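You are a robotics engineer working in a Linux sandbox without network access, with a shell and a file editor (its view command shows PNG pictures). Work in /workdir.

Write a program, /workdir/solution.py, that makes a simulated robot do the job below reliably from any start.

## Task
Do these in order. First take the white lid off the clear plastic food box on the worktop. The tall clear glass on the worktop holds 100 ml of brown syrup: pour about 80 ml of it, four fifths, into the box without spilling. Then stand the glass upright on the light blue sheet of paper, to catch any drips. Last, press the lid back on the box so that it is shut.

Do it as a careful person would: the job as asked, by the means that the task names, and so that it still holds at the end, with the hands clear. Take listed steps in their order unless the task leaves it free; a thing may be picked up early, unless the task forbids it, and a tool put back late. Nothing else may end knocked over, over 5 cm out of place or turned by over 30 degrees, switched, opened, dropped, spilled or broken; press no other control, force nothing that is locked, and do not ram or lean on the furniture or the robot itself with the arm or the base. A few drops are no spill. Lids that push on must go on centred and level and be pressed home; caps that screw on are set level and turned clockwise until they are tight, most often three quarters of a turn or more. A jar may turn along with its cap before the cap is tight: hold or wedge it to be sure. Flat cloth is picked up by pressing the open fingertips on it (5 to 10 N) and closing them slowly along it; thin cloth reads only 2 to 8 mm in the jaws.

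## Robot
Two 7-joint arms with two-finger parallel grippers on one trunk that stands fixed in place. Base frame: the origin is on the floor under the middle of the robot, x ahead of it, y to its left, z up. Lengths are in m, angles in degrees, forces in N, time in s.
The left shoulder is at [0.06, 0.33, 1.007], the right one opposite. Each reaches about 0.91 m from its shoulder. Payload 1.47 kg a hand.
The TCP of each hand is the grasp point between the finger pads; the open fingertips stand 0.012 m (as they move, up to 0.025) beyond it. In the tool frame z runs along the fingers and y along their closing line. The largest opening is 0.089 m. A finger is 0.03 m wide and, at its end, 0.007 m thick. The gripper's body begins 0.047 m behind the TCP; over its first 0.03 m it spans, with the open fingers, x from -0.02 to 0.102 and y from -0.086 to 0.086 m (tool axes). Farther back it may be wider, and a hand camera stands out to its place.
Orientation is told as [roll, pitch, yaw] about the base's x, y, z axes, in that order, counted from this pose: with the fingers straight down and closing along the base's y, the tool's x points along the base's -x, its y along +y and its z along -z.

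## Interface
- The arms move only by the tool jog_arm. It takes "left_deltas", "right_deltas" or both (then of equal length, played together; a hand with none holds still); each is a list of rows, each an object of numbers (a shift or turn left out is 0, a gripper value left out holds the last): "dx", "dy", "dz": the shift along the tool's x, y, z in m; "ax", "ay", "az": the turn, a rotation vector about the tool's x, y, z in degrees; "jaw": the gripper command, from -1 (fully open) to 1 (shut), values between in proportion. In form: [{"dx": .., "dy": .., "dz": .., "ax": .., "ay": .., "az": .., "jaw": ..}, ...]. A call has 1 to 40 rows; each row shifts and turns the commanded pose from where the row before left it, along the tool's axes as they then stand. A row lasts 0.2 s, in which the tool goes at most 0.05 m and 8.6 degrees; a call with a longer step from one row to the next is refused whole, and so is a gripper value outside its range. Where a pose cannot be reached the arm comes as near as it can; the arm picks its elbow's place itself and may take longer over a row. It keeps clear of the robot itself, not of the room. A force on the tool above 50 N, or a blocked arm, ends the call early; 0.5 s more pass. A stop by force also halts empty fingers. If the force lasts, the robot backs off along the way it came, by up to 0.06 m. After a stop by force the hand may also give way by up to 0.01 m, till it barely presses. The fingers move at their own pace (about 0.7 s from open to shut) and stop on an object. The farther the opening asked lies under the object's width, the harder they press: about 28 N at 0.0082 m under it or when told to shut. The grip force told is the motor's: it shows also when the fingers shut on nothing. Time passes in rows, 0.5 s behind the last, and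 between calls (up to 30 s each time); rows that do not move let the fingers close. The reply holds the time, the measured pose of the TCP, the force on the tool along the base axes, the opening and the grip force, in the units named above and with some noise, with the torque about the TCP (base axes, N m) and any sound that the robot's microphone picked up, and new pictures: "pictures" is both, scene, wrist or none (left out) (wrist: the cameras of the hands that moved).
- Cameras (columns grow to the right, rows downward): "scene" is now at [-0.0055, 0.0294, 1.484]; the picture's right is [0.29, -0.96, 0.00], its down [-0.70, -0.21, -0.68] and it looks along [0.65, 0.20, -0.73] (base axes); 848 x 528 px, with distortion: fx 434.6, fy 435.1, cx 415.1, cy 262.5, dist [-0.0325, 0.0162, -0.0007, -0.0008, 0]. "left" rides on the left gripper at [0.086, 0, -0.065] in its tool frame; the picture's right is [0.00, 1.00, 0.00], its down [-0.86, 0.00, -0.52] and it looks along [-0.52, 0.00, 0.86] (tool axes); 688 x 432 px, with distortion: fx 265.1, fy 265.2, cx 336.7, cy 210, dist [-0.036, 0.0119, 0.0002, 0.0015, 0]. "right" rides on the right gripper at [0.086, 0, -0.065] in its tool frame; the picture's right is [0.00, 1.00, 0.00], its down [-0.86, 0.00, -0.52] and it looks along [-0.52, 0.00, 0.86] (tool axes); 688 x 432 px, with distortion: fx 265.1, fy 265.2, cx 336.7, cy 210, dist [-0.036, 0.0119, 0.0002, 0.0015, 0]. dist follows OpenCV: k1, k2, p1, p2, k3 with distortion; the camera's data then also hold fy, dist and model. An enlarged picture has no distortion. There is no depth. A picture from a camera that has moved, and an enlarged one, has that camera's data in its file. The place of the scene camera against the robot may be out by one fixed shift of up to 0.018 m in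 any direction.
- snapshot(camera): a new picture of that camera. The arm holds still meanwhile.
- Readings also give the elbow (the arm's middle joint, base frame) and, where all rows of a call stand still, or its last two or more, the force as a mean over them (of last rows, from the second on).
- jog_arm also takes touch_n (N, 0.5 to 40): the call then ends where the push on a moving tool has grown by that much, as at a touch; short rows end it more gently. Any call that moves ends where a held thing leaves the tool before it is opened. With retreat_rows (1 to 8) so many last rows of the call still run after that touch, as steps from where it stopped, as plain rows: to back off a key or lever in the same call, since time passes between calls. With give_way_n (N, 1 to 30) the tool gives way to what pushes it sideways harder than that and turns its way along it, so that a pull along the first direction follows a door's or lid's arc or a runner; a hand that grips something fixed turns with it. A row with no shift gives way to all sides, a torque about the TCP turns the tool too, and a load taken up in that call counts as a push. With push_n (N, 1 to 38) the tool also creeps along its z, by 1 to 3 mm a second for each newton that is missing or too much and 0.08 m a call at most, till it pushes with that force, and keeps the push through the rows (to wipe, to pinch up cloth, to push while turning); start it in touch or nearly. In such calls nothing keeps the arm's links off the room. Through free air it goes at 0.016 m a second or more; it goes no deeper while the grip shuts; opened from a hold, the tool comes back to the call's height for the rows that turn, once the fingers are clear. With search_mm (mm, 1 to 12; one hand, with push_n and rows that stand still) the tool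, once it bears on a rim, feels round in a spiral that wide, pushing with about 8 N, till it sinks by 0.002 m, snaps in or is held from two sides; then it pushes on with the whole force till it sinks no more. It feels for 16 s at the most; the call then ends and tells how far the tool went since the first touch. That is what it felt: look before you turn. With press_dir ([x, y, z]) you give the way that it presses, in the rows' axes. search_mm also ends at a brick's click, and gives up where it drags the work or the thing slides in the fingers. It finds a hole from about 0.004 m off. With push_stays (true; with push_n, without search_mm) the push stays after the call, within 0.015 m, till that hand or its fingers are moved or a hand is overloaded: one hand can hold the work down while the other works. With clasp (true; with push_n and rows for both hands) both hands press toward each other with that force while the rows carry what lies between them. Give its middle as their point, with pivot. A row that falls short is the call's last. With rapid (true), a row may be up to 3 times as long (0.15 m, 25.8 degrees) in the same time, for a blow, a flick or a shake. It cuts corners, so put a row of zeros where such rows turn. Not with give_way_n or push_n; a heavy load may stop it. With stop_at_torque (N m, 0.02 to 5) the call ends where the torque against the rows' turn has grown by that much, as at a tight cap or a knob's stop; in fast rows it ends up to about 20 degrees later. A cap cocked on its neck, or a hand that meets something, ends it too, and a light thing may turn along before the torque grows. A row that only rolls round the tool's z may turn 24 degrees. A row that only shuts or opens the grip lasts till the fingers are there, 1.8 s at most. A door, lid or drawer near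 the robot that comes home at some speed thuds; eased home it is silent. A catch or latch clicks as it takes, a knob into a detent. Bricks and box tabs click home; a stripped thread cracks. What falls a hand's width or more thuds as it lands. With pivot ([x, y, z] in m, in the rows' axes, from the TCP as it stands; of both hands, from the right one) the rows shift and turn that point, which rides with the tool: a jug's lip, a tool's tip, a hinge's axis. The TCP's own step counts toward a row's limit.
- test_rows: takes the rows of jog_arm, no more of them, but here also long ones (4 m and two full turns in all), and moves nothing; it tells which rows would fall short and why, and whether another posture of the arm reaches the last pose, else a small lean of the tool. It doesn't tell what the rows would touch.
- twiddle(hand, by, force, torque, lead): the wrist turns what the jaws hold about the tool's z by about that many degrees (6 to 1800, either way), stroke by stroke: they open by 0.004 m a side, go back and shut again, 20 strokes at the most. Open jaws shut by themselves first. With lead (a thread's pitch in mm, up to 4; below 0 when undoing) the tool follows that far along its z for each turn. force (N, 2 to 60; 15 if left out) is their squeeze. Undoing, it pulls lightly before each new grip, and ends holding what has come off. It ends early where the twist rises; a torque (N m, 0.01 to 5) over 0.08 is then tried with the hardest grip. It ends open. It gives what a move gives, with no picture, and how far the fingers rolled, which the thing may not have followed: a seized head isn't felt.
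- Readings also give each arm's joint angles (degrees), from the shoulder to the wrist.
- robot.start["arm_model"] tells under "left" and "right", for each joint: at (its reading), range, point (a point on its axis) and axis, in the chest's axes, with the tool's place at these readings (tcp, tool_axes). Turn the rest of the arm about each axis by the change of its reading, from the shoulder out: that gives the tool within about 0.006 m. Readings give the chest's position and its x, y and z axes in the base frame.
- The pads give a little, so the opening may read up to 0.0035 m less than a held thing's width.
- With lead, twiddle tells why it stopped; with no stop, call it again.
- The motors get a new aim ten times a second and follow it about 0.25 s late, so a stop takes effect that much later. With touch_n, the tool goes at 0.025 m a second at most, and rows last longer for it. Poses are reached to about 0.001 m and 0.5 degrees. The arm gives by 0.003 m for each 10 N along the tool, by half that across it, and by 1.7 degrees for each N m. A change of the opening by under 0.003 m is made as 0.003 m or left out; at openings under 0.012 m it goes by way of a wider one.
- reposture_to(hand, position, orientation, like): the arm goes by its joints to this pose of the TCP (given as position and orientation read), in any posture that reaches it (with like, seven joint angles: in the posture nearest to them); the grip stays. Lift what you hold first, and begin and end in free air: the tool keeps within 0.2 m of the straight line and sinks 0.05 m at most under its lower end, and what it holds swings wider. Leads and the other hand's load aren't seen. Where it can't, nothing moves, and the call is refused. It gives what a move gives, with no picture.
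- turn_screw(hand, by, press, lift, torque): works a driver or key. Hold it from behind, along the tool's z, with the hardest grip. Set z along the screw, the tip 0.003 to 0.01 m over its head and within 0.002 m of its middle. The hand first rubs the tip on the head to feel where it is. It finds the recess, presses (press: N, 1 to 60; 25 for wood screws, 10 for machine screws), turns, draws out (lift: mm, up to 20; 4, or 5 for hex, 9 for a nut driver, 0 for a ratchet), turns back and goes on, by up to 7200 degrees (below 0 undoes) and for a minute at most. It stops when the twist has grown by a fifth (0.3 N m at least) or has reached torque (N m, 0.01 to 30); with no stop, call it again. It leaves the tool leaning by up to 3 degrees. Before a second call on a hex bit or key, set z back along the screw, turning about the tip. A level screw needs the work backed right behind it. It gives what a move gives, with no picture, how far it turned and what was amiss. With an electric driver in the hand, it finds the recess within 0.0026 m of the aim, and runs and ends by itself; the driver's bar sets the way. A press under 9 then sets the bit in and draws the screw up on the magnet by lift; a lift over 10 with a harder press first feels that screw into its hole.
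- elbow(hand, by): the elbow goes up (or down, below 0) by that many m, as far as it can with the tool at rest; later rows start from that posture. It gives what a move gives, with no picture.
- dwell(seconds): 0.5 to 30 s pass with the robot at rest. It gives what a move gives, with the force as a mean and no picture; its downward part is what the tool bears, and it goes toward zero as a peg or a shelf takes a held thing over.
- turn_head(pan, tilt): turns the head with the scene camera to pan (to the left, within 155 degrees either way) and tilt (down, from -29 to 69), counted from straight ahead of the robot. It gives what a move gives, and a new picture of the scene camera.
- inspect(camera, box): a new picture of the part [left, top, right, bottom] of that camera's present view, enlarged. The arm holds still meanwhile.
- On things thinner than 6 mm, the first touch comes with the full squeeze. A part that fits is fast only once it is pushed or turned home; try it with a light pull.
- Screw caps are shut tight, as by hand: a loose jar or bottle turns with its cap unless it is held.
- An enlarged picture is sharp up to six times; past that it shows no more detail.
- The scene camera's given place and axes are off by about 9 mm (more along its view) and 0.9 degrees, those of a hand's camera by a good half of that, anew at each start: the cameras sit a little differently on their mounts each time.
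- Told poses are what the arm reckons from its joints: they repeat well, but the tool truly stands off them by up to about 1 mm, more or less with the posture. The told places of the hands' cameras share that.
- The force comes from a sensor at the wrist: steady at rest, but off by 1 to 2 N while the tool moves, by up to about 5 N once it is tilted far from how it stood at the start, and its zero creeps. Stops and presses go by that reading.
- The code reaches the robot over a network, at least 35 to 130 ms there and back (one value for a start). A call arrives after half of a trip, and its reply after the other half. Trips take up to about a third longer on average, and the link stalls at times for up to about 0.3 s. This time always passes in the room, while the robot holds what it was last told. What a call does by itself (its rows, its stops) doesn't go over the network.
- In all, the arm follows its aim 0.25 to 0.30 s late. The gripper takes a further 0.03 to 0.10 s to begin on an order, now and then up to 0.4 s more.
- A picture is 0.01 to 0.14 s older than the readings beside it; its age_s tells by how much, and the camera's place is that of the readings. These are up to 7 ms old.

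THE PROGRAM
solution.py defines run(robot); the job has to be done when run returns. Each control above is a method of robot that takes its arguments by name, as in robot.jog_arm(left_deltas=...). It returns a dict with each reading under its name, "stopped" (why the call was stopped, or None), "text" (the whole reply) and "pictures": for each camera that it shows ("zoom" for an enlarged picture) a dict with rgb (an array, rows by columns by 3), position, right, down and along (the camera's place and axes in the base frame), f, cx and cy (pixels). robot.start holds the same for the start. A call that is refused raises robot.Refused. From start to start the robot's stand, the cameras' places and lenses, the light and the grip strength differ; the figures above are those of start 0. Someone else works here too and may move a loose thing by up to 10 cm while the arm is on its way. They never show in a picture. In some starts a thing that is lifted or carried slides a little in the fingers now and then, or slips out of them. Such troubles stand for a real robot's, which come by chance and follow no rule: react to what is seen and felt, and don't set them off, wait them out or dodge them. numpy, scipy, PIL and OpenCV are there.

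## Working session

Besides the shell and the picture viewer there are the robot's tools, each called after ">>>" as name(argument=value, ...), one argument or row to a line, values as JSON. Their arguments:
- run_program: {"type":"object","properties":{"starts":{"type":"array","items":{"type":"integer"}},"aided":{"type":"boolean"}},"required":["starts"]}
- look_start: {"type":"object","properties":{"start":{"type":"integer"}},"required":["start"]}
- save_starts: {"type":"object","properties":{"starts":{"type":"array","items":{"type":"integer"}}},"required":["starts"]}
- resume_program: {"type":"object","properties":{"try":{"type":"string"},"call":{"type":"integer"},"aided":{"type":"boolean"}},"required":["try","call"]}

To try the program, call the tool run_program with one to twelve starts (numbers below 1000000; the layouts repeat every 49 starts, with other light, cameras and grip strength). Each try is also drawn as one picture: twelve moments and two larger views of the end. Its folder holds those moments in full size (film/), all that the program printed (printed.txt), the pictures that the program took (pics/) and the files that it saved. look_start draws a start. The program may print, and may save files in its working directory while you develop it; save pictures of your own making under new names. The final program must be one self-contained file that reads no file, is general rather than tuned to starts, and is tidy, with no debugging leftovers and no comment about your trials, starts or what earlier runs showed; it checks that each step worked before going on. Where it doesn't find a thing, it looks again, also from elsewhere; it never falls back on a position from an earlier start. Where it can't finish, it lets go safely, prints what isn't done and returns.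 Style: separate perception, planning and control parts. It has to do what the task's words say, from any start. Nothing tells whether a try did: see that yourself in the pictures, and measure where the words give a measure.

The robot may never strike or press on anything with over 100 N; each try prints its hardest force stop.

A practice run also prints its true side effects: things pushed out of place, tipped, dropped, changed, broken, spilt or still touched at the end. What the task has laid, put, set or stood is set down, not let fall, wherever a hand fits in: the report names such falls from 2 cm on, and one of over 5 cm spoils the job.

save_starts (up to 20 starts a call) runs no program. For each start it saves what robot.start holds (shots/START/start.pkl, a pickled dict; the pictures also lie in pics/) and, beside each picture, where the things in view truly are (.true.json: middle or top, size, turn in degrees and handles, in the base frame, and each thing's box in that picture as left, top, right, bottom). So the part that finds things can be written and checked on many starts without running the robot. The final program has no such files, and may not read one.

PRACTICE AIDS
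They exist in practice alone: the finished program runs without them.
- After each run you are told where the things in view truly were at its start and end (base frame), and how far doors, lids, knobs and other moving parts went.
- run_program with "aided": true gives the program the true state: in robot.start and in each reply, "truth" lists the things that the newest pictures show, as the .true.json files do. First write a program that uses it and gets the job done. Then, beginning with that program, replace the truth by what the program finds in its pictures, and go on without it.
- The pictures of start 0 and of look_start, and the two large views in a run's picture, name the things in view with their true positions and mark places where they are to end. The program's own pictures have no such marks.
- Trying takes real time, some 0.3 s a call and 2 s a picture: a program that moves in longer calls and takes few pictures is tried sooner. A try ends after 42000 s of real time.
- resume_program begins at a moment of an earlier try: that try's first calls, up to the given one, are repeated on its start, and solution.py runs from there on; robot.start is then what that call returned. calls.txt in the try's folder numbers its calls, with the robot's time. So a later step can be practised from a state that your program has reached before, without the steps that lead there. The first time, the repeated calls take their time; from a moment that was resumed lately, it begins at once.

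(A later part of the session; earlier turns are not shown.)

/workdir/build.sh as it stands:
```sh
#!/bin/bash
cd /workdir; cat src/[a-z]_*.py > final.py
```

>>> run_program(
  starts=[42,43,44,38,45,46],
  aided=true,
)

```text
start 42: the program ran to its end; ended at 161 s after 128 calls; force stops 0; side effects: none; picture: runs/033_start42/film.png
truly, at the start (base frame, m): food box middle [0.415, 0.1, 0.944], turned -90.0 degrees; tall glass middle [0.57, -0.12, 0.989], turned -90.0 degrees; craft paper middle [0.735, -0.12, 0.914], its own corners [[0.663, -0.058, 0.914], [0.655, -0.172, 0.916], [0.807, -0.182, 0.914], [0.814, -0.069, 0.914]], 100% lying open; lid middle [0.415, 0.1, 0.973], turned -90.0 degrees; crayon middle [0.642, -0.26, 0.918], turned -78.0 degrees
truly, at the end (base frame, m): food box middle [0.392, 0.109, 0.944], turned -100.0 degrees; tall glass middle [0.736, -0.12, 0.989], turned -104.0 degrees; craft paper middle [0.735, -0.12, 0.914], its own corners [[0.663, -0.058, 0.914], [0.656, -0.172, 0.916], [0.807, -0.182, 0.914], [0.815, -0.068, 0.914]], 100% lying open; lid middle [0.392, 0.109, 0.973], turned -100.0 degrees; crayon middle [0.642, -0.26, 0.918], turned -78.0 degrees; glue middle [0.805, 0.347, 0.984], slid to 0.008 (shut 0.0, open 0.02); top left drawer unit drawer middle [0.643, 0.5, 0.789], slid to 0.0 (shut 0.0, open 0.575); glue stick middle [0.805, 0.347, 0.957], turned -142.0 degrees; crayon middle [0.7, -0.255, 0.918], turned -69.0 degrees; middle cupboard drawer middle [0.643, 0.0, 0.79], slid to 0.0 (shut 0.0, open 0.575); note paper middle [0.735, 0.05, 0.914], its own corners [[0.661, 0.094, 0.914], [0.67, -0.006, 0.916], [0.809, 0.006, 0.914], [0.8, 0.106, 0.914]], 100% lying open;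 crayon middle [0.668, -0.345, 0.918], turned -106.0 degrees; folded rocket slip middle [0.814, 0.493, 0.923], its own corners [[0.753, 0.492, 0.95], [0.749, 0.474, 0.916], [0.87, 0.457, 0.916], [0.873, 0.475, 0.95]], 58% lying open; crayon middle [0.758, -0.25, 0.918], turned -104.0 degrees; rocket card middle [0.824, 0.48, 0.916], its own corners [[0.748, 0.553, 0.918], [0.73, 0.431, 0.916], [0.902, 0.406, 0.916], [0.916, 0.529, 0.918]], 100% lying open
truly, parts that move: middle cupboard drawer slides from 0 (shut) to 575 (open) mm: 0 at the start, 0 to 0 on the way, 0 at the end; glue slides from 0 (shut) to 20 (open) mm: 8 at the start, 8 to 8 on the way, 8 at the end; top left drawer unit drawer slides from 0 (shut) to 575 (open) mm: 0 at the start, 0 to 0 on the way, 0 at the end; glue stick knob turns from 0 (shut) to 1800 (open) degrees: 720 at the start, -0 to 720 on the way, 720 at the end; second left drawer unit drawer slides from 0 (shut) to 575 (open) mm: 0 at the start, 0 to 0 on the way, 0 at the end
FAULT slide22
0% of the syrup is poured.
All steps are done.

start 43: the program ran to its end; ended at 128 s after 107 calls; force stops 0; side effects: none; picture: runs/033_start43/film.png
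truly, at the start (base frame, m): food box middle [0.465, 0.1, 0.944], turned -90.0 degrees; tall glass middle [0.62, -0.12, 0.989], turned -90.0 degrees; craft paper middle [0.785, -0.12, 0.914], its own corners [[0.713, -0.058, 0.914], [0.705, -0.172, 0.916], [0.857, -0.182, 0.914], [0.864, -0.069, 0.914]], 100% lying open; lid middle [0.465, 0.1, 0.973], turned -90.0 degrees
truly, at the end (base frame, m): food box middle [0.473, 0.094, 0.944], turned -90.0 degrees; tall glass middle [0.784, -0.121, 0.989], turned -104.0 degrees; craft paper middle [0.785, -0.12, 0.914], its own corners [[0.713, -0.058, 0.914], [0.705, -0.172, 0.916], [0.857, -0.182, 0.914], [0.865, -0.069, 0.914]], 100% lying open; lid middle [0.473, 0.094, 0.973], turned -90.0 degrees; crayon middle [0.692, -0.26, 0.918], turned -78.0 degrees; crayon middle [0.75, -0.255, 0.918], turned -69.0 degrees; crayon middle [0.718, -0.345, 0.918], turned -106.0 degrees; middle cupboard drawer middle [0.693, 0.0, 0.79], slid to 0.0 (shut 0.0, open 0.575); note paper middle [0.785, 0.05, 0.914], its own corners [[0.711, 0.094, 0.914], [0.72, -0.006, 0.916], [0.859, 0.006, 0.914], [0.85, 0.106, 0.914]], 100% lying open; glue middle [0.855, 0.347, 0.984], slid to 0.008 (shut 0.0, open 0.02); top left drawer unit drawer middle [0.693, 0.5, 0.789], slid to 0.0 (shut 0.0, open 0.575); glue stick middle [0.855, 0.347, 0.957], turned -142.0 degrees; crayon middle [0.808, -0.25, 0.918], turned -104.0 degrees; glue stick knob middle [0.854, 0.347, 0.92], turned to 720.0 degrees (shut 0.0, open 1800.0); crayon middle [0.788, -0.36, 0.918], turned -96.0 degrees; folded rocket slip middle [0.864, 0.493, 0.923], its own corners [[0.803, 0.492, 0.95], [0.799, 0.474, 0.916], [0.92, 0.457, 0.916], [0.923, 0.475, 0.95]],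 58% lying open
truly, parts that move: glue slides from 0 (shut) to 20 (open) mm: 8 at the start, 8 to 8 on the way, 8 at the end; middle cupboard drawer slides from 0 (shut) to 575 (open) mm: 0 at the start, 0 to 0 on the way, 0 at the end; top left drawer unit drawer slides from 0 (shut) to 575 (open) mm: 0 at the start, 0 to 0 on the way, 0 at the end; glue stick knob turns from 0 (shut) to 1800 (open) degrees: 720 at the start, -0 to 720 on the way, 720 at the end; second left drawer unit drawer slides from 0 (shut) to 575 (open) mm: 0 at the start, 0 to 0 on the way, 0 at the end
FAULT droop
1% of the syrup is poured.
All steps are done.

start 44: the program ran to its end; ended at 182 s after 149 calls; force stops 0; side effects: none; picture: runs/033_start44/film.png
truly, at the start (base frame, m): food box middle [0.415, 0.1, 0.944], turned -90.0 degrees; tall glass middle [0.57, -0.12, 0.989], turned -90.0 degrees; craft paper middle [0.735, -0.12, 0.914], its own corners [[0.663, -0.058, 0.914], [0.655, -0.172, 0.916], [0.807, -0.182, 0.914], [0.814, -0.069, 0.914]], 100% lying open; lid middle [0.415, 0.1, 0.973], turned -90.0 degrees
truly, at the end (base frame, m): food box middle [0.421, 0.094, 0.944], turned -90.0 degrees; tall glass middle [0.735, -0.121, 0.989], turned -100.0 degrees; craft paper middle [0.735, -0.12, 0.914], its own corners [[0.663, -0.058, 0.914], [0.656, -0.172, 0.916], [0.807, -0.182, 0.914], [0.815, -0.069, 0.914]], 100% lying open; lid middle [0.421, 0.094, 0.973], turned -90.0 degrees; crayon middle [0.642, -0.26, 0.918], turned -78.0 degrees; crayon middle [0.7, -0.255, 0.918], turned -69.0 degrees; crayon middle [0.668, -0.345, 0.918], turned -106.0 degrees; middle cupboard drawer middle [0.643, 0.0, 0.79], slid to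 0.0 (shut 0.0, open 0.575); glue middle [0.805, 0.347, 0.984], slid to 0.008 (shut 0.0, open 0.02); note paper middle [0.735, 0.05, 0.914], its own corners [[0.661, 0.094, 0.914], [0.67, -0.006, 0.916], [0.809, 0.006, 0.914], [0.8, 0.106, 0.914]], 100% lying open; top left drawer unit drawer middle [0.643, 0.5, 0.789], slid to 0.0 (shut 0.0, open 0.575); glue stick middle [0.805, 0.347, 0.957], turned -142.0 degrees; crayon middle [0.758, -0.25, 0.918], turned -104.0 degrees; glue stick knob middle [0.804, 0.347, 0.92], turned to 720.0 degrees (shut 0.0, open 1800.0); crayon middle [0.738, -0.36, 0.918], turned -96.0 degrees; folded rocket slip middle [0.814, 0.493, 0.923], its own corners [[0.753, 0.492, 0.95], [0.749, 0.474, 0.916], [0.87, 0.457, 0.916], [0.873, 0.475, 0.95]], 58% lying open
truly, parts that move: middle cupboard drawer slides from 0 (shut) to 575 (open) mm: 0 at the start, 0 to 0 on the way, 0 at the end; glue slides from 0 (shut) to 20 (open) mm: 8 at the start, 8 to 8 on the way, 8 at the end; top left drawer unit drawer slides from 0 (shut) to 575 (open) mm: 0 at the start, 0 to 0 on the way, 0 at the end; glue stick knob turns from 0 (shut) to 1800 (open) degrees: 720 at the start, -0 to 720 on the way, 720 at the end; second left drawer unit drawer slides from 0 (shut) to 575 (open) mm: 0 at the start, 0 to 0 on the way, 0 at the end
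FAULT dropparked2
1% of the syrup is poured.
Trying again: the left hand has lost its hold.
All steps are done.

start 38: the program ran to its end; ended at 146 s after 117 calls; force stops 0; side effects: none; picture: runs/033_start38/film.png
truly, at the start (base frame, m): food box middle [0.415, 0.1, 0.944], turned -90.0 degrees; tall glass middle [0.57, -0.12, 0.989], turned -90.0 degrees; craft paper middle [0.735, -0.12, 0.914], its own corners [[0.663, -0.058, 0.914], [0.655, -0.172, 0.916], [0.807, -0.182, 0.914], [0.814, -0.069, 0.914]], 100% lying open; lid middle [0.415, 0.1, 0.973], turned -90.0 degrees
truly, at the end (base frame, m): food box middle [0.416, 0.101, 0.944], turned -90.0 degrees; tall glass middle [0.734, -0.121, 0.989], turned -99.0 degrees; craft paper middle [0.735, -0.12, 0.914], its own corners [[0.663, -0.058, 0.914], [0.655, -0.172, 0.916], [0.807, -0.183, 0.914], [0.814, -0.069, 0.914]], 100% lying open; lid middle [0.416, 0.101, 0.973], turned -90.0 degrees; crayon middle [0.642, -0.26, 0.918], turned -78.0 degrees; crayon middle [0.7, -0.255, 0.918], turned -69.0 degrees; crayon middle [0.668, -0.345, 0.918], turned -106.0 degrees; top left drawer unit drawer middle [0.643, 0.5, 0.789], slid to 0.0 (shut 0.0, open 0.575); note paper middle [0.735, 0.05, 0.914], its own corners [[0.661, 0.094, 0.914], [0.67, -0.006, 0.916], [0.809, 0.006, 0.914], [0.8, 0.106, 0.914]], 100% lying open; middle cupboard drawer middle [0.643, 0.0, 0.79], slid to 0.0 (shut 0.0, open 0.575); glue middle [0.805, 0.347, 0.984], slid to 0.008 (shut 0.0, open 0.02); glue stick middle [0.805, 0.347, 0.957], turned -142.0 degrees; crayon middle [0.758, -0.25, 0.918], turned -104.0 degrees; glue stick knob middle [0.804, 0.347, 0.92], turned to 720.0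 degrees (shut 0.0, open 1800.0)
truly, parts that move: middle cupboard drawer slides from 0 (shut) to 575 (open) mm: 0 at the start, 0 to 0 on the way, 0 at the end; glue slides from 0 (shut) to 20 (open) mm: 8 at the start, 8 to 8 on the way, 8 at the end; top left drawer unit drawer slides from 0 (shut) to 575 (open) mm: 0 at the start, 0 to 0 on the way, 0 at the end; glue stick knob turns from 0 (shut) to 1800 (open) degrees: 720 at the start, -0 to 720 on the way, 720 at the end; second left drawer unit drawer slides from 0 (shut) to 575 (open) mm: 0 at the start, 0 to 0 on the way, 0 at the end
FAULT dropparked
1% of the syrup is poured.
Trying again: the left hand has lost its hold.
All steps are done.

start 45: the program ran to its end; ended at 136 s after 119 calls; force stops 0; side effects: none; picture: runs/033_start45/film.png
truly, at the start (base frame, m): food box middle [0.465, 0.1, 0.944], turned -90.0 degrees; tall glass middle [0.62, -0.12, 0.989], turned -90.0 degrees; craft paper middle [0.785, -0.12, 0.914], its own corners [[0.713, -0.058, 0.914], [0.705, -0.172, 0.916], [0.857, -0.182, 0.914], [0.864, -0.069, 0.914]], 100% lying open; lid middle [0.465, 0.1, 0.973], turned -90.0 degrees
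truly, at the end (base frame, m): food box middle [0.473, 0.094, 0.944], turned -89.0 degrees; tall glass middle [0.787, -0.118, 0.989], turned -104.0 degrees; craft paper middle [0.785, -0.12, 0.914], its own corners [[0.713, -0.058, 0.914], [0.705, -0.172, 0.916], [0.857, -0.182, 0.914], [0.864, -0.068, 0.914]], 100% lying open; lid middle [0.473, 0.094, 0.973], turned -90.0 degrees; crayon middle [0.692, -0.26, 0.918], turned -78.0 degrees; crayon middle [0.75, -0.255, 0.918], turned -69.0 degrees; crayon middle [0.718, -0.345, 0.918], turned -106.0 degrees; middle cupboard drawer middle [0.693, 0.0, 0.79], slid to 0.0 (shut 0.0, open 0.575); note paper middle [0.785, 0.05, 0.914], its own corners [[0.711, 0.094, 0.914], [0.72, -0.006, 0.916], [0.859, 0.006, 0.914], [0.85, 0.106, 0.914]], 100% lying open; glue middle [0.855, 0.347, 0.984], slid to 0.008 (shut 0.0, open 0.02); top left drawer unit drawer middle [0.693, 0.5, 0.789], slid to 0.0 (shut 0.0, open 0.575); glue stick middle [0.855, 0.347, 0.957], turned -142.0 degrees; crayon middle [0.808, -0.25, 0.918], turned -104.0 degrees; crayon middle [0.788, -0.36, 0.918], turned -96.0 degrees
truly, parts that move: middle cupboard drawer slides from 0 (shut) to 575 (open) mm: 0 at the start, 0 to 0 on the way, 0 at the end; glue slides from 0 (shut) to 20 (open) mm: 8 at the start, 8 to 8 on the way, 8 at the end; top left drawer unit drawer slides from 0 (shut) to 575 (open) mm: 0 at the start, 0 to 0 on the way, 0 at the end; glue stick knob turns from 0 (shut) to 1800 (open) degrees: 720 at the start, -0 to 720 on the way, 720 at the end; second left drawer unit drawer slides from 0 (shut) to 575 (open) mm: 0 at the start, 0 to 0 on the way, 0 at the end
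FAULT slide30
Trying again: the left hand has lost its hold.
0% of the syrup is poured.
All steps are done.

start 46: the program ran to its end; ended at 123 s after 108 calls; force stops 0; side effects: none; picture: runs/033_start46/film.png
truly, at the start (base frame, m): food box middle [0.415, 0.1, 0.944], turned -90.0 degrees; tall glass middle [0.57, -0.12, 0.989], turned -90.0 degrees; craft paper middle [0.735, -0.12, 0.914], its own corners [[0.663, -0.058, 0.914], [0.655, -0.172, 0.916], [0.807, -0.182, 0.914], [0.814, -0.069, 0.914]], 100% lying open; lid middle [0.415, 0.1, 0.973], turned -90.0 degrees
truly, at the end (base frame, m): food box middle [0.423, 0.095, 0.944], turned -90.0 degrees; tall glass middle [0.733, -0.122, 0.989], turned -100.0 degrees; craft paper middle [0.735, -0.12, 0.914], its own corners [[0.663, -0.057, 0.914], [0.655, -0.171, 0.916], [0.806, -0.183, 0.914], [0.815, -0.069, 0.914]], 100% lying open; lid middle [0.423, 0.095, 0.973], turned -90.0 degrees; crayon middle [0.642, -0.26, 0.918], turned -78.0 degrees; crayon middle [0.7, -0.255, 0.918], turned -69.0 degrees; crayon middle [0.668, -0.345, 0.918], turned -106.0 degrees; glue middle [0.805, 0.347, 0.984], slid to 0.008 (shut 0.0, open 0.02); middle cupboard drawer middle [0.643, 0.0, 0.79], slid to 0.0 (shut 0.0, open 0.575); note paper middle [0.735, 0.05, 0.914], its own corners [[0.661, 0.094, 0.914], [0.67, -0.006, 0.916], [0.809, 0.006, 0.914], [0.8, 0.106, 0.914]], 100% lying open; top left drawer unit drawer middle [0.643, 0.5, 0.789], slid to 0.0 (shut 0.0, open 0.575); glue stick middle [0.805, 0.347, 0.957], turned -142.0 degrees; crayon middle [0.758, -0.25, 0.918], turned -104.0 degrees; crayon middle [0.738, -0.36, 0.918], turned -96.0 degrees; folded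 rocket slip middle [0.814, 0.493, 0.923], its own corners [[0.753, 0.492, 0.95], [0.749, 0.474, 0.916], [0.87, 0.457, 0.916], [0.873, 0.475, 0.95]], 58% lying open
truly, parts that move: middle cupboard drawer slides from 0 (shut) to 575 (open) mm: 0 at the start, 0 to 0 on the way, 0 at the end; glue slides from 0 (shut) to 20 (open) mm: 8 at the start, 8 to 8 on the way, 8 at the end; top left drawer unit drawer slides from 0 (shut) to 575 (open) mm: 0 at the start, 0 to 0 on the way, 0 at the end; glue stick knob turns from 0 (shut) to 1800 (open) degrees: 720 at the start, -0 to 720 on the way, 720 at the end; second left drawer unit drawer slides from 0 (shut) to 575 (open) mm: 0 at the start, 0 to 0 on the way, 0 at the end
FAULT slide12+boxoff3
1% of the syrup is poured.
All steps are done.
```

```bash
cd /workdir && ./build.sh && wc final.py src/*.py && cat runs/033_start42/printed.txt && tail -80 runs/033_start42/trace.txt
```

```text
  1723   8106  74317 final.py
    95    310   2963 src/a_head.py
    58    263   2251 src/b_things.py
   230   1201  10611 src/c_cam.py
   199   1201  10189 src/d_outline.py
   138    772   6641 src/e_glass.py
   171   1018   7159 src/f_plan.py
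   191    792   7945 src/g_arm.py
   124    554   5239 src/h_look.py
   297   1093  12006 src/i_lid.py
   185    754   7897 src/j_glass.py
    35    148   1416 src/k_run.py
  3446  16212 148634 total
FAULT slide22
0% of the syrup is poured.
All steps are done.
  pic 31 right sits_well<secure
    sight_glass -> (P[427.2, 93.9, 989.5] y69.8 t0.1, 0.0384) 0.0s
  pic 32 right sits_well<secure
    sight_glass -> (P[427.2, 93.9, 989.5] y69.8 t0.1, 0.0384) 0.0s
      TRUE tall glass [0.552, -0.215, 1.068] -104.0 0
t=111.1 carry<look_for_paper jog17 R [550.0, -218.0, 1084.0] e [0.3, -0.3, -0.1] 0.2 F [-0.4, -0.4, -4.5] gap 0.0609 J [3, -18, -4, 138, 86, 46, 70] 
  pic 33 scene paper_spot<look_for_paper
    find_paper -> ([736.6, -119.3, 913.3], 1.0099) 0.0s
  pic 34 zoom paper_spot<look_for_paper
    find_paper -> ([735.0, -119.9, 913.3], 1.0072) 0.0s
      TRUE tall glass [0.736, -0.121, 1.019] -104.0 0
t=115.0 carry<take_to_paper jog11 R [734.0, -124.0, 1035.0] e [0.6, -1.0, 1.0] 0.2 F [-0.6, -0.7, -4.5] gap 0.0609 J [9, 21, 1, 100, 94, 36, 68] 
  pic 35 scene paper_spot<take_to_paper
    find_paper -> ([736.4, -119.6, 913.3], 1.0127) 0.0s
  pic 36 zoom paper_spot<take_to_paper
    find_paper -> ([736.0, -107.3, 913.3], 0.7828) 0.0s
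  pic 37 right sits_well<take_to_paper
    sight_glass -> (P[736.0, -121.0, 944.1] y50.0 t0.2, 0.0384) 0.0s
      TRUE tall glass [0.735, -0.119, 1.001] -104.0 0
t=117.1 carry<take_to_paper jog2 R [733.0, -123.0, 1017.0] e [0.1, 0.7, 1.2] 0.3 F [-0.7, -0.9, -4.6] gap 0.0609 J [9, 22, 2, 101, 97, 37, 64] 
      TRUE tall glass [0.736, -0.12, 0.989] -104.0 0
t=119.3 release<take_to_paper jog12 R [734.0, -123.0, 1005.0] e [0.4, -0.6, 16.2] 0.3 F [-0.6, -0.9, -2.3] gap 0.0609 J [8, 23, 2, 101, 98, 37, 62] stopped in row 8 (right hand): the force on the tool changed by as much as was asked; the commanded pose now l
t=120.5 release<take_to_paper jog1 R [734.0, -123.0, 1005.0] e [0.0, 0.0, 0.1] 0.1 F [-0.8, -0.7, -0.4] gap 0.0884 J [8, 23, 2, 101, 98, 37, 62] 
t=122.5 release<take_to_paper jog6 R [669.0, -199.0, 1006.0] e [-0.6, 0.3, 0.2] 0.1 F [-0.6, -0.5, -0.4] gap 0.0884 J [2, 10, -1, 118, 97, 45, 57] 
  pic 38 scene paper_spot<take_to_paper
    find_paper -> ([736.8, -118.9, 913.3], 1.0006) 0.0s
  pic 39 zoom paper_spot<take_to_paper
    find_paper -> ([735.1, -119.8, 913.3], 1.0076) 0.0s
  pic 40 right take_to_paper<stand_on_paper
    sight_glass -> (P[737.7, -117.3, 914.0] y50.0 t0.0, 0.0394) 0.0s
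t=124.4 leave<stand_on_paper jog4 R [630.0, -259.0, 1126.0] e [0.3, 0.3, 0.9] 0.2 F [-0.3, -0.5, -0.4] gap 0.0884 J [-2, -4, -6, 118, 80, 53, 76] 
  pic 41 left held_lid<look_at_hold
    find_pinched_lid -> (P[415.1, 321.1, 883.0] y0.2 t6.6, 0.8633) 0.0s
      TRUE lid [0.415, 0.314, 1.02] -90.0 6
t=126.8 carry<lift jog8 L [415.0, 421.0, 1035.0] e [-0.1, 0.5, -0.4] 0.3 F [-0.2, 0.0, -0.5] gap 0.05 J [-32, 6, -11, 113, 44, 109, -138] 
  pic 42 left held_lid<look_at_hold
    find_pinched_lid -> (P[415.2, 321.2, 961.7] y0.1 t6.4, 0.9275) 0.0s
  pic 43 zoom close_up<box_stayed
    find_shape -> (P[388.1, 118.6, 913.3] y-10.3 t0.0, 0.9120) 0.0s
      TRUE lid [0.386, 0.13, 1.015] -100.0 8
t=129.1 carry<nest jog7 L [404.0, 237.0, 1009.0] e [-0.6, -0.0, 0.2] 0.2 F [-0.1, 0.0, -0.6] gap 0.05 J [-22, 1, -1, 133, 60, 103, -148] 
  pic 44 left held_lid<look_at_hold
    find_pinched_lid -> (P[391.6, 125.6, 956.6] y-9.4 t7.7, 0.9630) 0.1s
  pic 45 zoom close_up<box_under
    box_under P[388.1, 118.6, 913.3] y-10.3 t0.0 -> (P[387.9, 118.1, 913.3] y-10.2 t0.0, 1.0000)
      TRUE lid [0.385, 0.132, 1.023] -100.0 11
t=130.2 nest<seat jog1 L [404.0, 237.0, 1008.0] e [0.0, 0.7, 0.4] 0.0 F [-0.5, 0.0, -0.4] gap 0.05 J [-22, 5, -2, 133, 61, 106, -151] 
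      TRUE lid [0.392, 0.109, 0.975] -100.0 0
      TRUE food box [0.392, 0.109, 0.944] -100.0 0
t=136.0 nest<seat jog26 L [412.0, 215.0, 976.0] e [-0.3, -0.7, -0.4] 0.4 F [-0.1, 0.1, -0.4] gap 0.05 J [-19, 4, 1, 133, 59, 97, -143] 
  pic 46 left held_lid<look_at_hold
    find_pinched_lid -> (P[392.3, 109.0, 916.3] y-10.3 t0.3, 0.9259) 0.0s
    sunk_home -> True 0.0s
  pic 47 zoom close_up<box_under
    box_under P[392.3, 109.0, 913.3] y-10.3 t0.0 -> (P[392.2, 108.2, 913.3] y-10.2 t0.0, 1.0000)
t=137.3 release<seat jog1 L [412.0, 215.0, 976.0] e [-0.2, -0.7, -0.3] 0.3 F [-0.1, -0.1, -0.2] gap 0.0644 J [-19, 4, 1, 133, 59, 97, -143] 
t=138.8 release<seat jog4 L [420.0, 264.0, 977.0] e [-0.6, -0.6, 0.3] 0.4 F [0.0, 0.2, -0.4] gap 0.0644 J [-22, 8, -2, 127, 54, 101, -144] 
t=139.8 release<seat jog2 L [421.0, 264.0, 1037.0] e [0.1, -0.6, 0.3] 0.2 F [-0.1, -0.3, -0.3] gap 0.0644 J [-22, 2, -3, 124, 55, 107, -137] 
  pic 48 zoom loose_lid<find_loose
  pic 49 left loose_lid<find_loose
    find_loose_lid -> (P[391.9, 108.3, 914.9] y-10.4 t0.2, 0.9336) 0.5s
    sunk_home -> True 0.0s
  pic 50 zoom close_up<box_under
    box_under P[391.9, 108.3, 913.3] y-10.4 t0.0 -> (P[392.2, 108.3, 913.3] y-10.2 t0.0, 1.0000)
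t=142.0 put_on jog3 L [435.0, 345.0, 1074.0] e [0.3, 0.2, 0.5] 0.1 F [-0.1, 0.2, -0.4] gap 0.0644 J [-26, 4, -6, 110, 46, 112, -133] 
t=143.4 put_on jog1 R [629.0, -259.0, 1126.0] e [-0.1, 0.4, 0.5] 0.1 F [-0.5, -0.6, -0.3] gap 0.0 J [-2, -5, -6, 118, 80, 53, 76] 
t=146.6 put_on rep0 R [393.0, 48.0, 1122.0] e   F [0.5, 0.2, 0.1] gap 0.0 J [62, 7, -14, 84, 2, 90, -43] 
  pic 51 zoom close_up<box_stayed
    find_shape -> (P[393.2, 108.5, 913.3] y-10.3 t0.0, 0.9688) 0.0s
t=147.9 press_home<put_on jog3 R [393.0, 109.0, 1042.0] e [-0.2, 0.5, -0.0] 0.2 F [0.5, 0.2, 0.4] gap 0.0 J [68, 15, -18, 86, 5, 80, -40] 
  pic 52 zoom close_up<box_stayed
    find_shape -> (P[393.3, 108.5, 913.3] y-10.3 t0.0, 0.8828) 0.2s
t=149.3 press_home<put_on jog2 R [393.0, 109.0, 1012.0] e [-0.1, 0.5, 0.2] 0.2 F [0.3, 0.2, 0.2] gap 0.0 J [67, 15, -17, 91, 4, 75, -40] 
t=151.0 press_home<put_on jog8 R [393.0, 109.0, 1004.0] e [-0.1, 0.3, 10.0] 0.2 F [0.2, -0.1, 1.0] gap 0.0 J [67, 15, -17, 92, 4, 73, -40] stopped in row 6 (right hand): the force on the tool changed by as much as was asked; the commanded pose now l
t=153.2 press_home<put_on jog8 R [393.0, 109.0, 1003.0] e [0.0, 0.1, -0.4] 0.6 F [-1.8, -1.3, 11.8] gap 0.0 J [67, 15, -17, 93, 4, 72, -40] 
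t=155.4 press_home<put_on jog8 R [393.0, 109.0, 1003.0] e [0.0, 0.3, -0.7] 0.8 F [-5.2, -5.7, 23.5] gap 0.0 J [67, 15, -16, 93, 4, 72, -40] 
t=157.7 press_home<put_on jog8 R [394.0, 109.0, 1002.0] e [0.4, 0.4, -1.6] 0.9 F [-7.6, -8.6, 32.1] gap 0.0 J [67, 15, -16, 93, 4, 72, -40]  heard: snap
t=159.3 press_home<put_on jog5 R [393.0, 108.0, 1080.0] e [-0.3, -0.3, 75.9] 0.2 F [0.3, 0.3, -0.2] gap 0.0 J [65, 16, -15, 80, 4, 86, -40] 
t=161.1 put_on jog6 R [394.0, -91.0, 1099.0] e [0.7, 0.6, -0.4] 0.1 F [0.1, 0.3, 0.4] gap 0.0 J [62, -14, -22, 109, -5, 84, -50] 
real 277
```

```bash
cd /workdir && cat src/a_head.py src/b_things.py src/c_cam.py
```

```text
"""Take the lid off the food box, pour four fifths of the syrup into it, stand the glass on
the blue paper and press the lid back on.

The file has four parts: geometry, perception (what is where), planning (which poses do the
job) and control (moving the arms and carrying out the steps). Lengths are in m, angles in
degrees and forces in N.
"""
import itertools
from dataclasses import dataclass

import cv2
import numpy as np
from scipy import ndimage, optimize
from scipy.spatial import ConvexHull
from scipy.spatial.transform import Rotation


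class Trouble(Exception):
    """A step cannot be finished."""


class Slipped(Trouble):
    """What a hand held has left its fingers."""


# ======================================================================================
# Geometry
# ======================================================================================

X, Y, Z = np.eye(3)


def unit(vector):
    return np.asarray(vector, float) / np.linalg.norm(vector)


def turn(axis, degrees):
    return Rotation.from_rotvec(unit(axis) * degrees, degrees=True).as_matrix()


def heading(azimuth):
    return turn(Z, azimuth) @ X


@dataclass(frozen=True)
class Pose:
    """A place and its axes. `a @ b` chains two poses, `a(points)` maps points out of a."""
    place: np.ndarray
    axes: np.ndarray

    @staticmethod
    def upright(place, yaw=0.0):
        return Pose(np.asarray(place, float), turn(Z, yaw))

    def __matmul__(self, other):
        return Pose(self(other.place), self.axes @ other.axes)

    def __call__(self, points):
        return np.asarray(points, float) @ self.axes.T + self.place

    def inverse(self):
        return Pose(-self.place @ self.axes, self.axes.T)

    def shifted(self, shift):
        return Pose(self.place + shift, self.axes)

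    def turned(self, axis, degrees, about):
        rotation = turn(axis, degrees)
        return Pose(about + rotation @ (self.place - about), rotation @ self.axes)

    def nudged(self, step):
        """Moved by a small step along and about its own axes: x, y, z, rotation vector (rad)."""
        return self @ Pose(np.asarray(step[:3]), Rotation.from_rotvec(step[3:]).as_matrix())

    def toward(self, other, share):
        swing = Rotation.from_matrix(self.axes.T @ other.axes).as_rotvec()
        return Pose(self.place + share * (other.place - self.place),
                    self.axes @ Rotation.from_rotvec(share * swing).as_matrix())

    def distance(self, other):
        return float(np.linalg.norm(self.place - other.place))

    def angle(self, other):
        return float(np.degrees(Rotation.from_matrix(self.axes.T @ other.axes).magnitude()))

    @property
    def yaw(self):
        return float(np.degrees(np.arctan2(self.axes[1, 0] - self.axes[0, 1],
                                           self.axes[0, 0] + self.axes[1, 1])))

    @property
    def tilt(self):
        return float(np.degrees(np.arccos(np.clip(self.axes[2, 2], -1, 1))))


# ======================================================================================
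# The things
# ======================================================================================
# Box and lid share one frame: its origin is under the middle of the shut box, and y runs
# along the long sides. The glass's origin is the middle of its foot.

def rounded_ring(half_x, half_y, radius, z):
    """A level rectangle with round corners, as points in order."""
    corners = []
    for k, (sx, sy) in enumerate([(1, 1), (-1, 1), (-1, -1), (1, -1)]):
        sweep = np.radians(90 * k + np.linspace(0, 90, 8))
        corners.append(np.column_stack([sx * (half_x - radius) + radius * np.cos(sweep),
                                        sy * (half_y - radius) + radius * np.sin(sweep),
                                        np.full(8, z)]))
    return np.concatenate(corners)


@dataclass(frozen=True)
class Shape:
    """A thing made of convex parts; top is its upper edge."""
    top: np.ndarray
    parts: tuple

    @staticmethod
    def stacked(half_x, half_y, radius, profile, *more_parts):
        """A rounded body from its profile, pairs of (inset, z) from the bottom up."""
        rings = [rounded_ring(half_x - inset, half_y - inset, radius - inset, z)
                 for inset, z in profile]
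        return Shape(rings[2], (np.concatenate(rings), *more_parts))


BOX_RIM = 0.061
BOX_GRIP_WIDTH = 0.079
BOX = Shape.stacked(
    0.045, 0.081, 0.026, [(0, 0.055), (0, 0.059), (0.0019, BOX_RIM)],
    np.concatenate([rounded_ring(0.0413, 0.0773, 0.023, 0.055),
                    rounded_ring(0.0361, 0.0716, 0.021, 0.0022),
                    rounded_ring(0.0331, 0.0686, 0.018, 0.0)]))

LID_END = 0.085
LID_SKIRT = 0.051
LID_HOLLOW = 0.064
TAB_WIDTH = 0.0505
TAB_FOOT = 0.0412
PINCH = np.array([0, 0.0837, 0.044])
LID = Shape.stacked(
    0.0491, LID_END, 0.0303, [(0, LID_SKIRT), (0, 0.0642), (0.0008, 0.0664), (0.0043, 0.068)],
    *(np.array(list(itertools.product((-TAB_WIDTH / 2, TAB_WIDTH / 2),
                                      (end * 0.0822, end * 0.0852), (TAB_FOOT, 0.055))))
      for end in (-1, 1)))

GLASS_HEIGHT = 0.15
GLASS_RADIUS = 0.0315
GLASS_FLOOR = 0.015
SYRUP_RADIUS = 0.03
PAPER_AREA = 0.152 * 0.114


# ======================================================================================
# Perception: cameras and their calibration
# ======================================================================================

class View:
    """A picture with its lens and its camera's pose (axes: right, down, along)."""

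    def __init__(self, camera, picture):
        self.camera = camera
        self.rgb = np.asarray(picture["rgb"])
        self.focal = np.array([picture["f"], picture.get("fy", picture["f"])], float)
        self.middle = np.array([picture["cx"], picture["cy"]], float)
        self.distortion = np.asarray(picture.get("dist", np.zeros(5)), float)
        self.told = Pose(np.asarray(picture["position"], float), Rotation.from_matrix(
            np.column_stack([picture[k] for k in ("right", "down", "along")])).as_matrix())
        self.pose = self.told

    def _distort(self, flat):
        k1, k2, p1, p2, k3 = self.distortion
        x, y = flat[..., 0], flat[..., 1]
        r = x * x + y * y
        gain = 1 + r * (k1 + r * (k2 + r * k3))
        return np.stack([x * gain + 2 * p1 * x * y + p2 * (r + 2 * x * x),
                         y * gain + 2 * p2 * x * y + p1 * (r + 2 * y * y)], -1)

    def project(self, points):
        local = self.pose.inverse()(points)
        flat = np.clip(local[..., :2] / np.maximum(local[..., 2:], 1e-4), -3, 3)
        return self._distort(flat) * self.focal + self.middle

    def bearings(self, pixels):
        """The rays of pixels in the camera's axes, scaled to depth one."""
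        seen = (np.asarray(pixels, float) - self.middle) / self.focal
        flat = seen.copy()
        for _ in range(6):
            flat += seen - self._distort(flat)
        return np.concatenate([flat, np.ones_like(flat[..., :1])], -1)

    def rays(self, pixels):
        return self.bearings(pixels) @ self.pose.axes.T

    def on_plane(self, pixels, height):
        return meet_plane(self.pose, self.bearings(pixels), height)

    def contains(self, pixels, margin=0):
        size = np.array(self.rgb.shape[1::-1])
        return np.all((pixels >= margin) & (pixels <= size - 1 - margin), axis=-1)

    def pixel_size(self, points):
        return np.linalg.norm(points - self.pose.place, axis=-1) / self.focal[0]


def meet_plane(pose, bearings, height):
    rays = bearings @ pose.axes.T
    return pose.place + rays * ((height - pose.place[2]) / rays[..., 2:])


def sample(image, pixels):
    pixels = pixels.astype(np.float32)
    return cv2.remap(image, pixels[..., 0], pixels[..., 1], cv2.INTER_LINEAR,
                     borderMode=cv2.BORDER_REPLICATE)


def level_grid(centre, half_sizes, step):
    """Points on the level plane through centre; rows run along x and columns along y."""
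    xs, ys = (centre[i] + np.arange(-half_sizes[i], half_sizes[i], step) for i in (0, 1))
    return np.stack(np.broadcast_arrays(xs[:, None], ys[None, :], centre[2]), -1)


def peak_offset(before, top, after):
    return 0.5 * (before - after) / np.minimum(before - 2 * top + after, -1e-9)


def nearest_to_rays(origins, rays):
    """The point closest to all rays (first axis), and its largest distance from one."""
    rays = rays / np.linalg.norm(rays, axis=-1, keepdims=True)
    across = np.eye(3) - rays[..., :, None] * rays[..., None, :]
    pull = np.einsum("n...ij,nj->...i", across, origins)
    point = np.linalg.solve(across.sum(0) + 1e-9 * np.eye(3), pull[..., None])[..., 0]
    misses = [np.linalg.norm(np.einsum("...ij,...j->...i", a, point - o), axis=-1)
              for a, o in zip(across, origins)]
    return point, np.max(misses, axis=0)


def rough_worktop(first, second):
    """A point on the level surface that two views see most of, or None."""
    sift = cv2.SIFT_create(contrastThreshold=0.015)
    (spots_a, marks_a), (spots_b, marks_b) = (
        sift.detectAndCompute(cv2.cvtColor(v.rgb, cv2.COLOR_RGB2GRAY), None)
        for v in (first, second))
    if min(len(spots_a), len(spots_b)) < 20:
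        return None
    pairs = [(spots_a[m.queryIdx].pt, spots_b[m.trainIdx].pt)
             for m, n in cv2.BFMatcher().knnMatch(marks_a, marks_b, k=2)
             if m.distance < 0.85 * n.distance]
    if len(pairs) < 12:
        return None
    pixels_a, pixels_b = np.array(pairs).transpose(1, 0, 2)
    points, miss = nearest_to_rays(np.array([first.pose.place, second.pose.place]),
                                   np.array([first.rays(pixels_a), second.rays(pixels_b)]))
    points = points[(miss < 0.015) & (points[:, 2] > 0.4) & (points[:, 2] < first.pose.place[2] - 0.15)]
    if len(points) < 12:
        return None
    level = np.abs(points[:, 2, None] - points[:, 2]) < 0.015
    best = level[level.sum(1).argmax()]
    return np.median(points[best], axis=0) if best.sum() >= 10 else None


def speckle_map(view, grid):
    """The fine texture that a view shows on a level grid, and where it shows any."""
    pixels = view.project(grid)
    grey = sample(cv2.cvtColor(view.rgb, cv2.COLOR_RGB2GRAY).astype(np.float32), pixels)
    grey = np.log(grey + 10)
    fine = cv2.GaussianBlur(grey, (0, 0), 0.9) - cv2.GaussianBlur(grey, (0, 0), 3.5)
    strength = np.sqrt(cv2.GaussianBlur(fine * fine, (0, 0), 4))
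    steep = unit_rows(view.pose.place - grid)[..., 2]
    return fine / (strength + 0.01), view.contains(pixels, 3) & (steep > 0.4)


def unit_rows(vectors):
    return vectors / np.linalg.norm(vectors, axis=-1, keepdims=True)


def match_speckles(map_a, map_b, reach, half=14):
    """Grid cells of one speckle map, and where the other one shows the same patches."""
    (fine_a, seen_a), (fine_b, seen_b) = map_a, map_b
    border = half + reach
    usable = ndimage.minimum_filter(seen_a & seen_b, 2 * half + 1)
    cells, twins = [], []
    for i in range(border, usable.shape[0] - border, 20):
        for j in range(border, usable.shape[1] - border, 20):
            if not usable[i, j]:
                continue
            score = cv2.matchTemplate(
                fine_b[i - border:i + border + 1, j - border:j + border + 1],
                fine_a[i - half:i + half + 1, j - half:j + half + 1], cv2.TM_CCOEFF_NORMED)
            r, c = np.unravel_index(score.argmax(), score.shape)
            if score[r, c] < 0.65 or min(r, c) < 1 or max(r, c) > 2 * reach - 1:
                continue
            rivals = score.copy()
            rivals[max(r - 3, 0):r + 4, max(c - 3, 0):c + 4] = 0
            if rivals.max() < score[r, c] - 0.2:
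                cells.append((i, j))
                twins.append((i - reach + r + peak_offset(*score[r - 1:r + 2, c]),
                              j - reach + c + peak_offset(*score[r, c - 1:c + 2])))
    return np.array(cells, float).reshape(-1, 2), np.array(twins, float).reshape(-1, 2)


class Calibration:
    """The worktop's height and how each camera sits on its mount.

    Both come from making all views agree about the speckles of the worktop.
    """

    HAND_SPREAD = [0.004, 0.004, 0.008] + [0.006] * 3
    MOUNT_SPREAD = {"left": HAND_SPREAD, "right": HAND_SPREAD, "scene": [0.015] * 6}
    POSE_SPREAD = [0.0004] * 3 + [0.0012] * 3

    def __init__(self, height):
        self.height = height
        self.mounts = {camera: np.zeros(6) for camera in self.MOUNT_SPREAD}

    def correct(self, view):
        view.pose = view.told.nudged(self.mounts[view.camera])
        return view

    def refine(self, views, centre, rounds):
        """Adjust to the views; rounds holds (cell size, search reach in cells) for each pass.

        Returns how many matched patches tie each camera to the others.
        """
        for view in views:
            self.correct(view)
        for step, reach in rounds:
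            grid = level_grid([centre[0], centre[1], self.height], (0.25, 0.42), step)
            maps = [speckle_map(view, grid) for view in views]
            ties = []
            for a, b in itertools.combinations(range(len(views)), 2):
                found = match_speckles(maps[a], maps[b], reach)
                if len(found[0]) >= 6:
                    keep = np.linspace(0, len(found[0]) - 1, min(len(found[0]), 70)).astype(int)
                    spots = (grid[0, 0] + np.pad(cells[keep] * step, ((0, 0), (0, 1)))
                             for cells in found)
                    ties.append((a, b, *(views[i].bearings(views[i].project(s))
                                         for i, s in zip((a, b), spots))))
            if ties:
                self._adjust(views, ties)
        support = dict.fromkeys(self.mounts, 0)
        for a, b, bearings, _ in ties:
            if views[a].camera != views[b].camera:
                support[views[a].camera] += len(bearings)
                support[views[b].camera] += len(bearings)
        return support

    def _adjust(self, views, ties):
        cameras = list(self.mounts)
        spread = np.array([self.MOUNT_SPREAD[c] for c in cameras] + [self.POSE_SPREAD] * len(views))
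        spread[len(cameras):][[v.camera == "scene" for v in views]] *= 0.3

        def poses(values):
            steps = values[1:].reshape(-1, 6) * spread
            return [v.told.nudged(steps[cameras.index(v.camera)] + steps[len(cameras) + i])
                    for i, v in enumerate(views)]

        def misfits(values):
            placed, height = poses(values), values[0] / 1000
            return np.concatenate([(meet_plane(placed[a], rays_a, height)
                                    - meet_plane(placed[b], rays_b, height))[:, :2]
                                   for a, b, rays_a, rays_b in ties])

        values = np.zeros(1 + spread.size)
        values[0] = self.height * 1000
        values[1:1 + 6 * len(cameras)] = (np.array(list(self.mounts.values()))
                                          / spread[:len(cameras)]).ravel()
        prior = np.diag([0.0] + [1.0] * spread.size)
        for _ in range(10):
            miss = misfits(values)
            sizes = np.linalg.norm(miss, axis=1)
            scale = max(2 * np.median(sizes), 0.0004)
            weight = np.repeat(1 / (1 + (sizes / scale) ** 2) ** 2, 2) / 0.0005 ** 2
            slope = np.stack([(misfits(values + 0.01 * e) - miss).ravel() / 0.01
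                              for e in np.eye(len(values))], 1)
            values -= np.linalg.solve(slope.T @ (weight[:, None] * slope) + prior,
                                      slope.T @ (weight * miss.ravel()) + prior @ values)
        self.height = values[0] / 1000
        self.mounts = dict(zip(cameras, values[1:].reshape(-1, 6) * spread))
        for view, pose in zip(views, poses(values)):
            view.pose = pose
```

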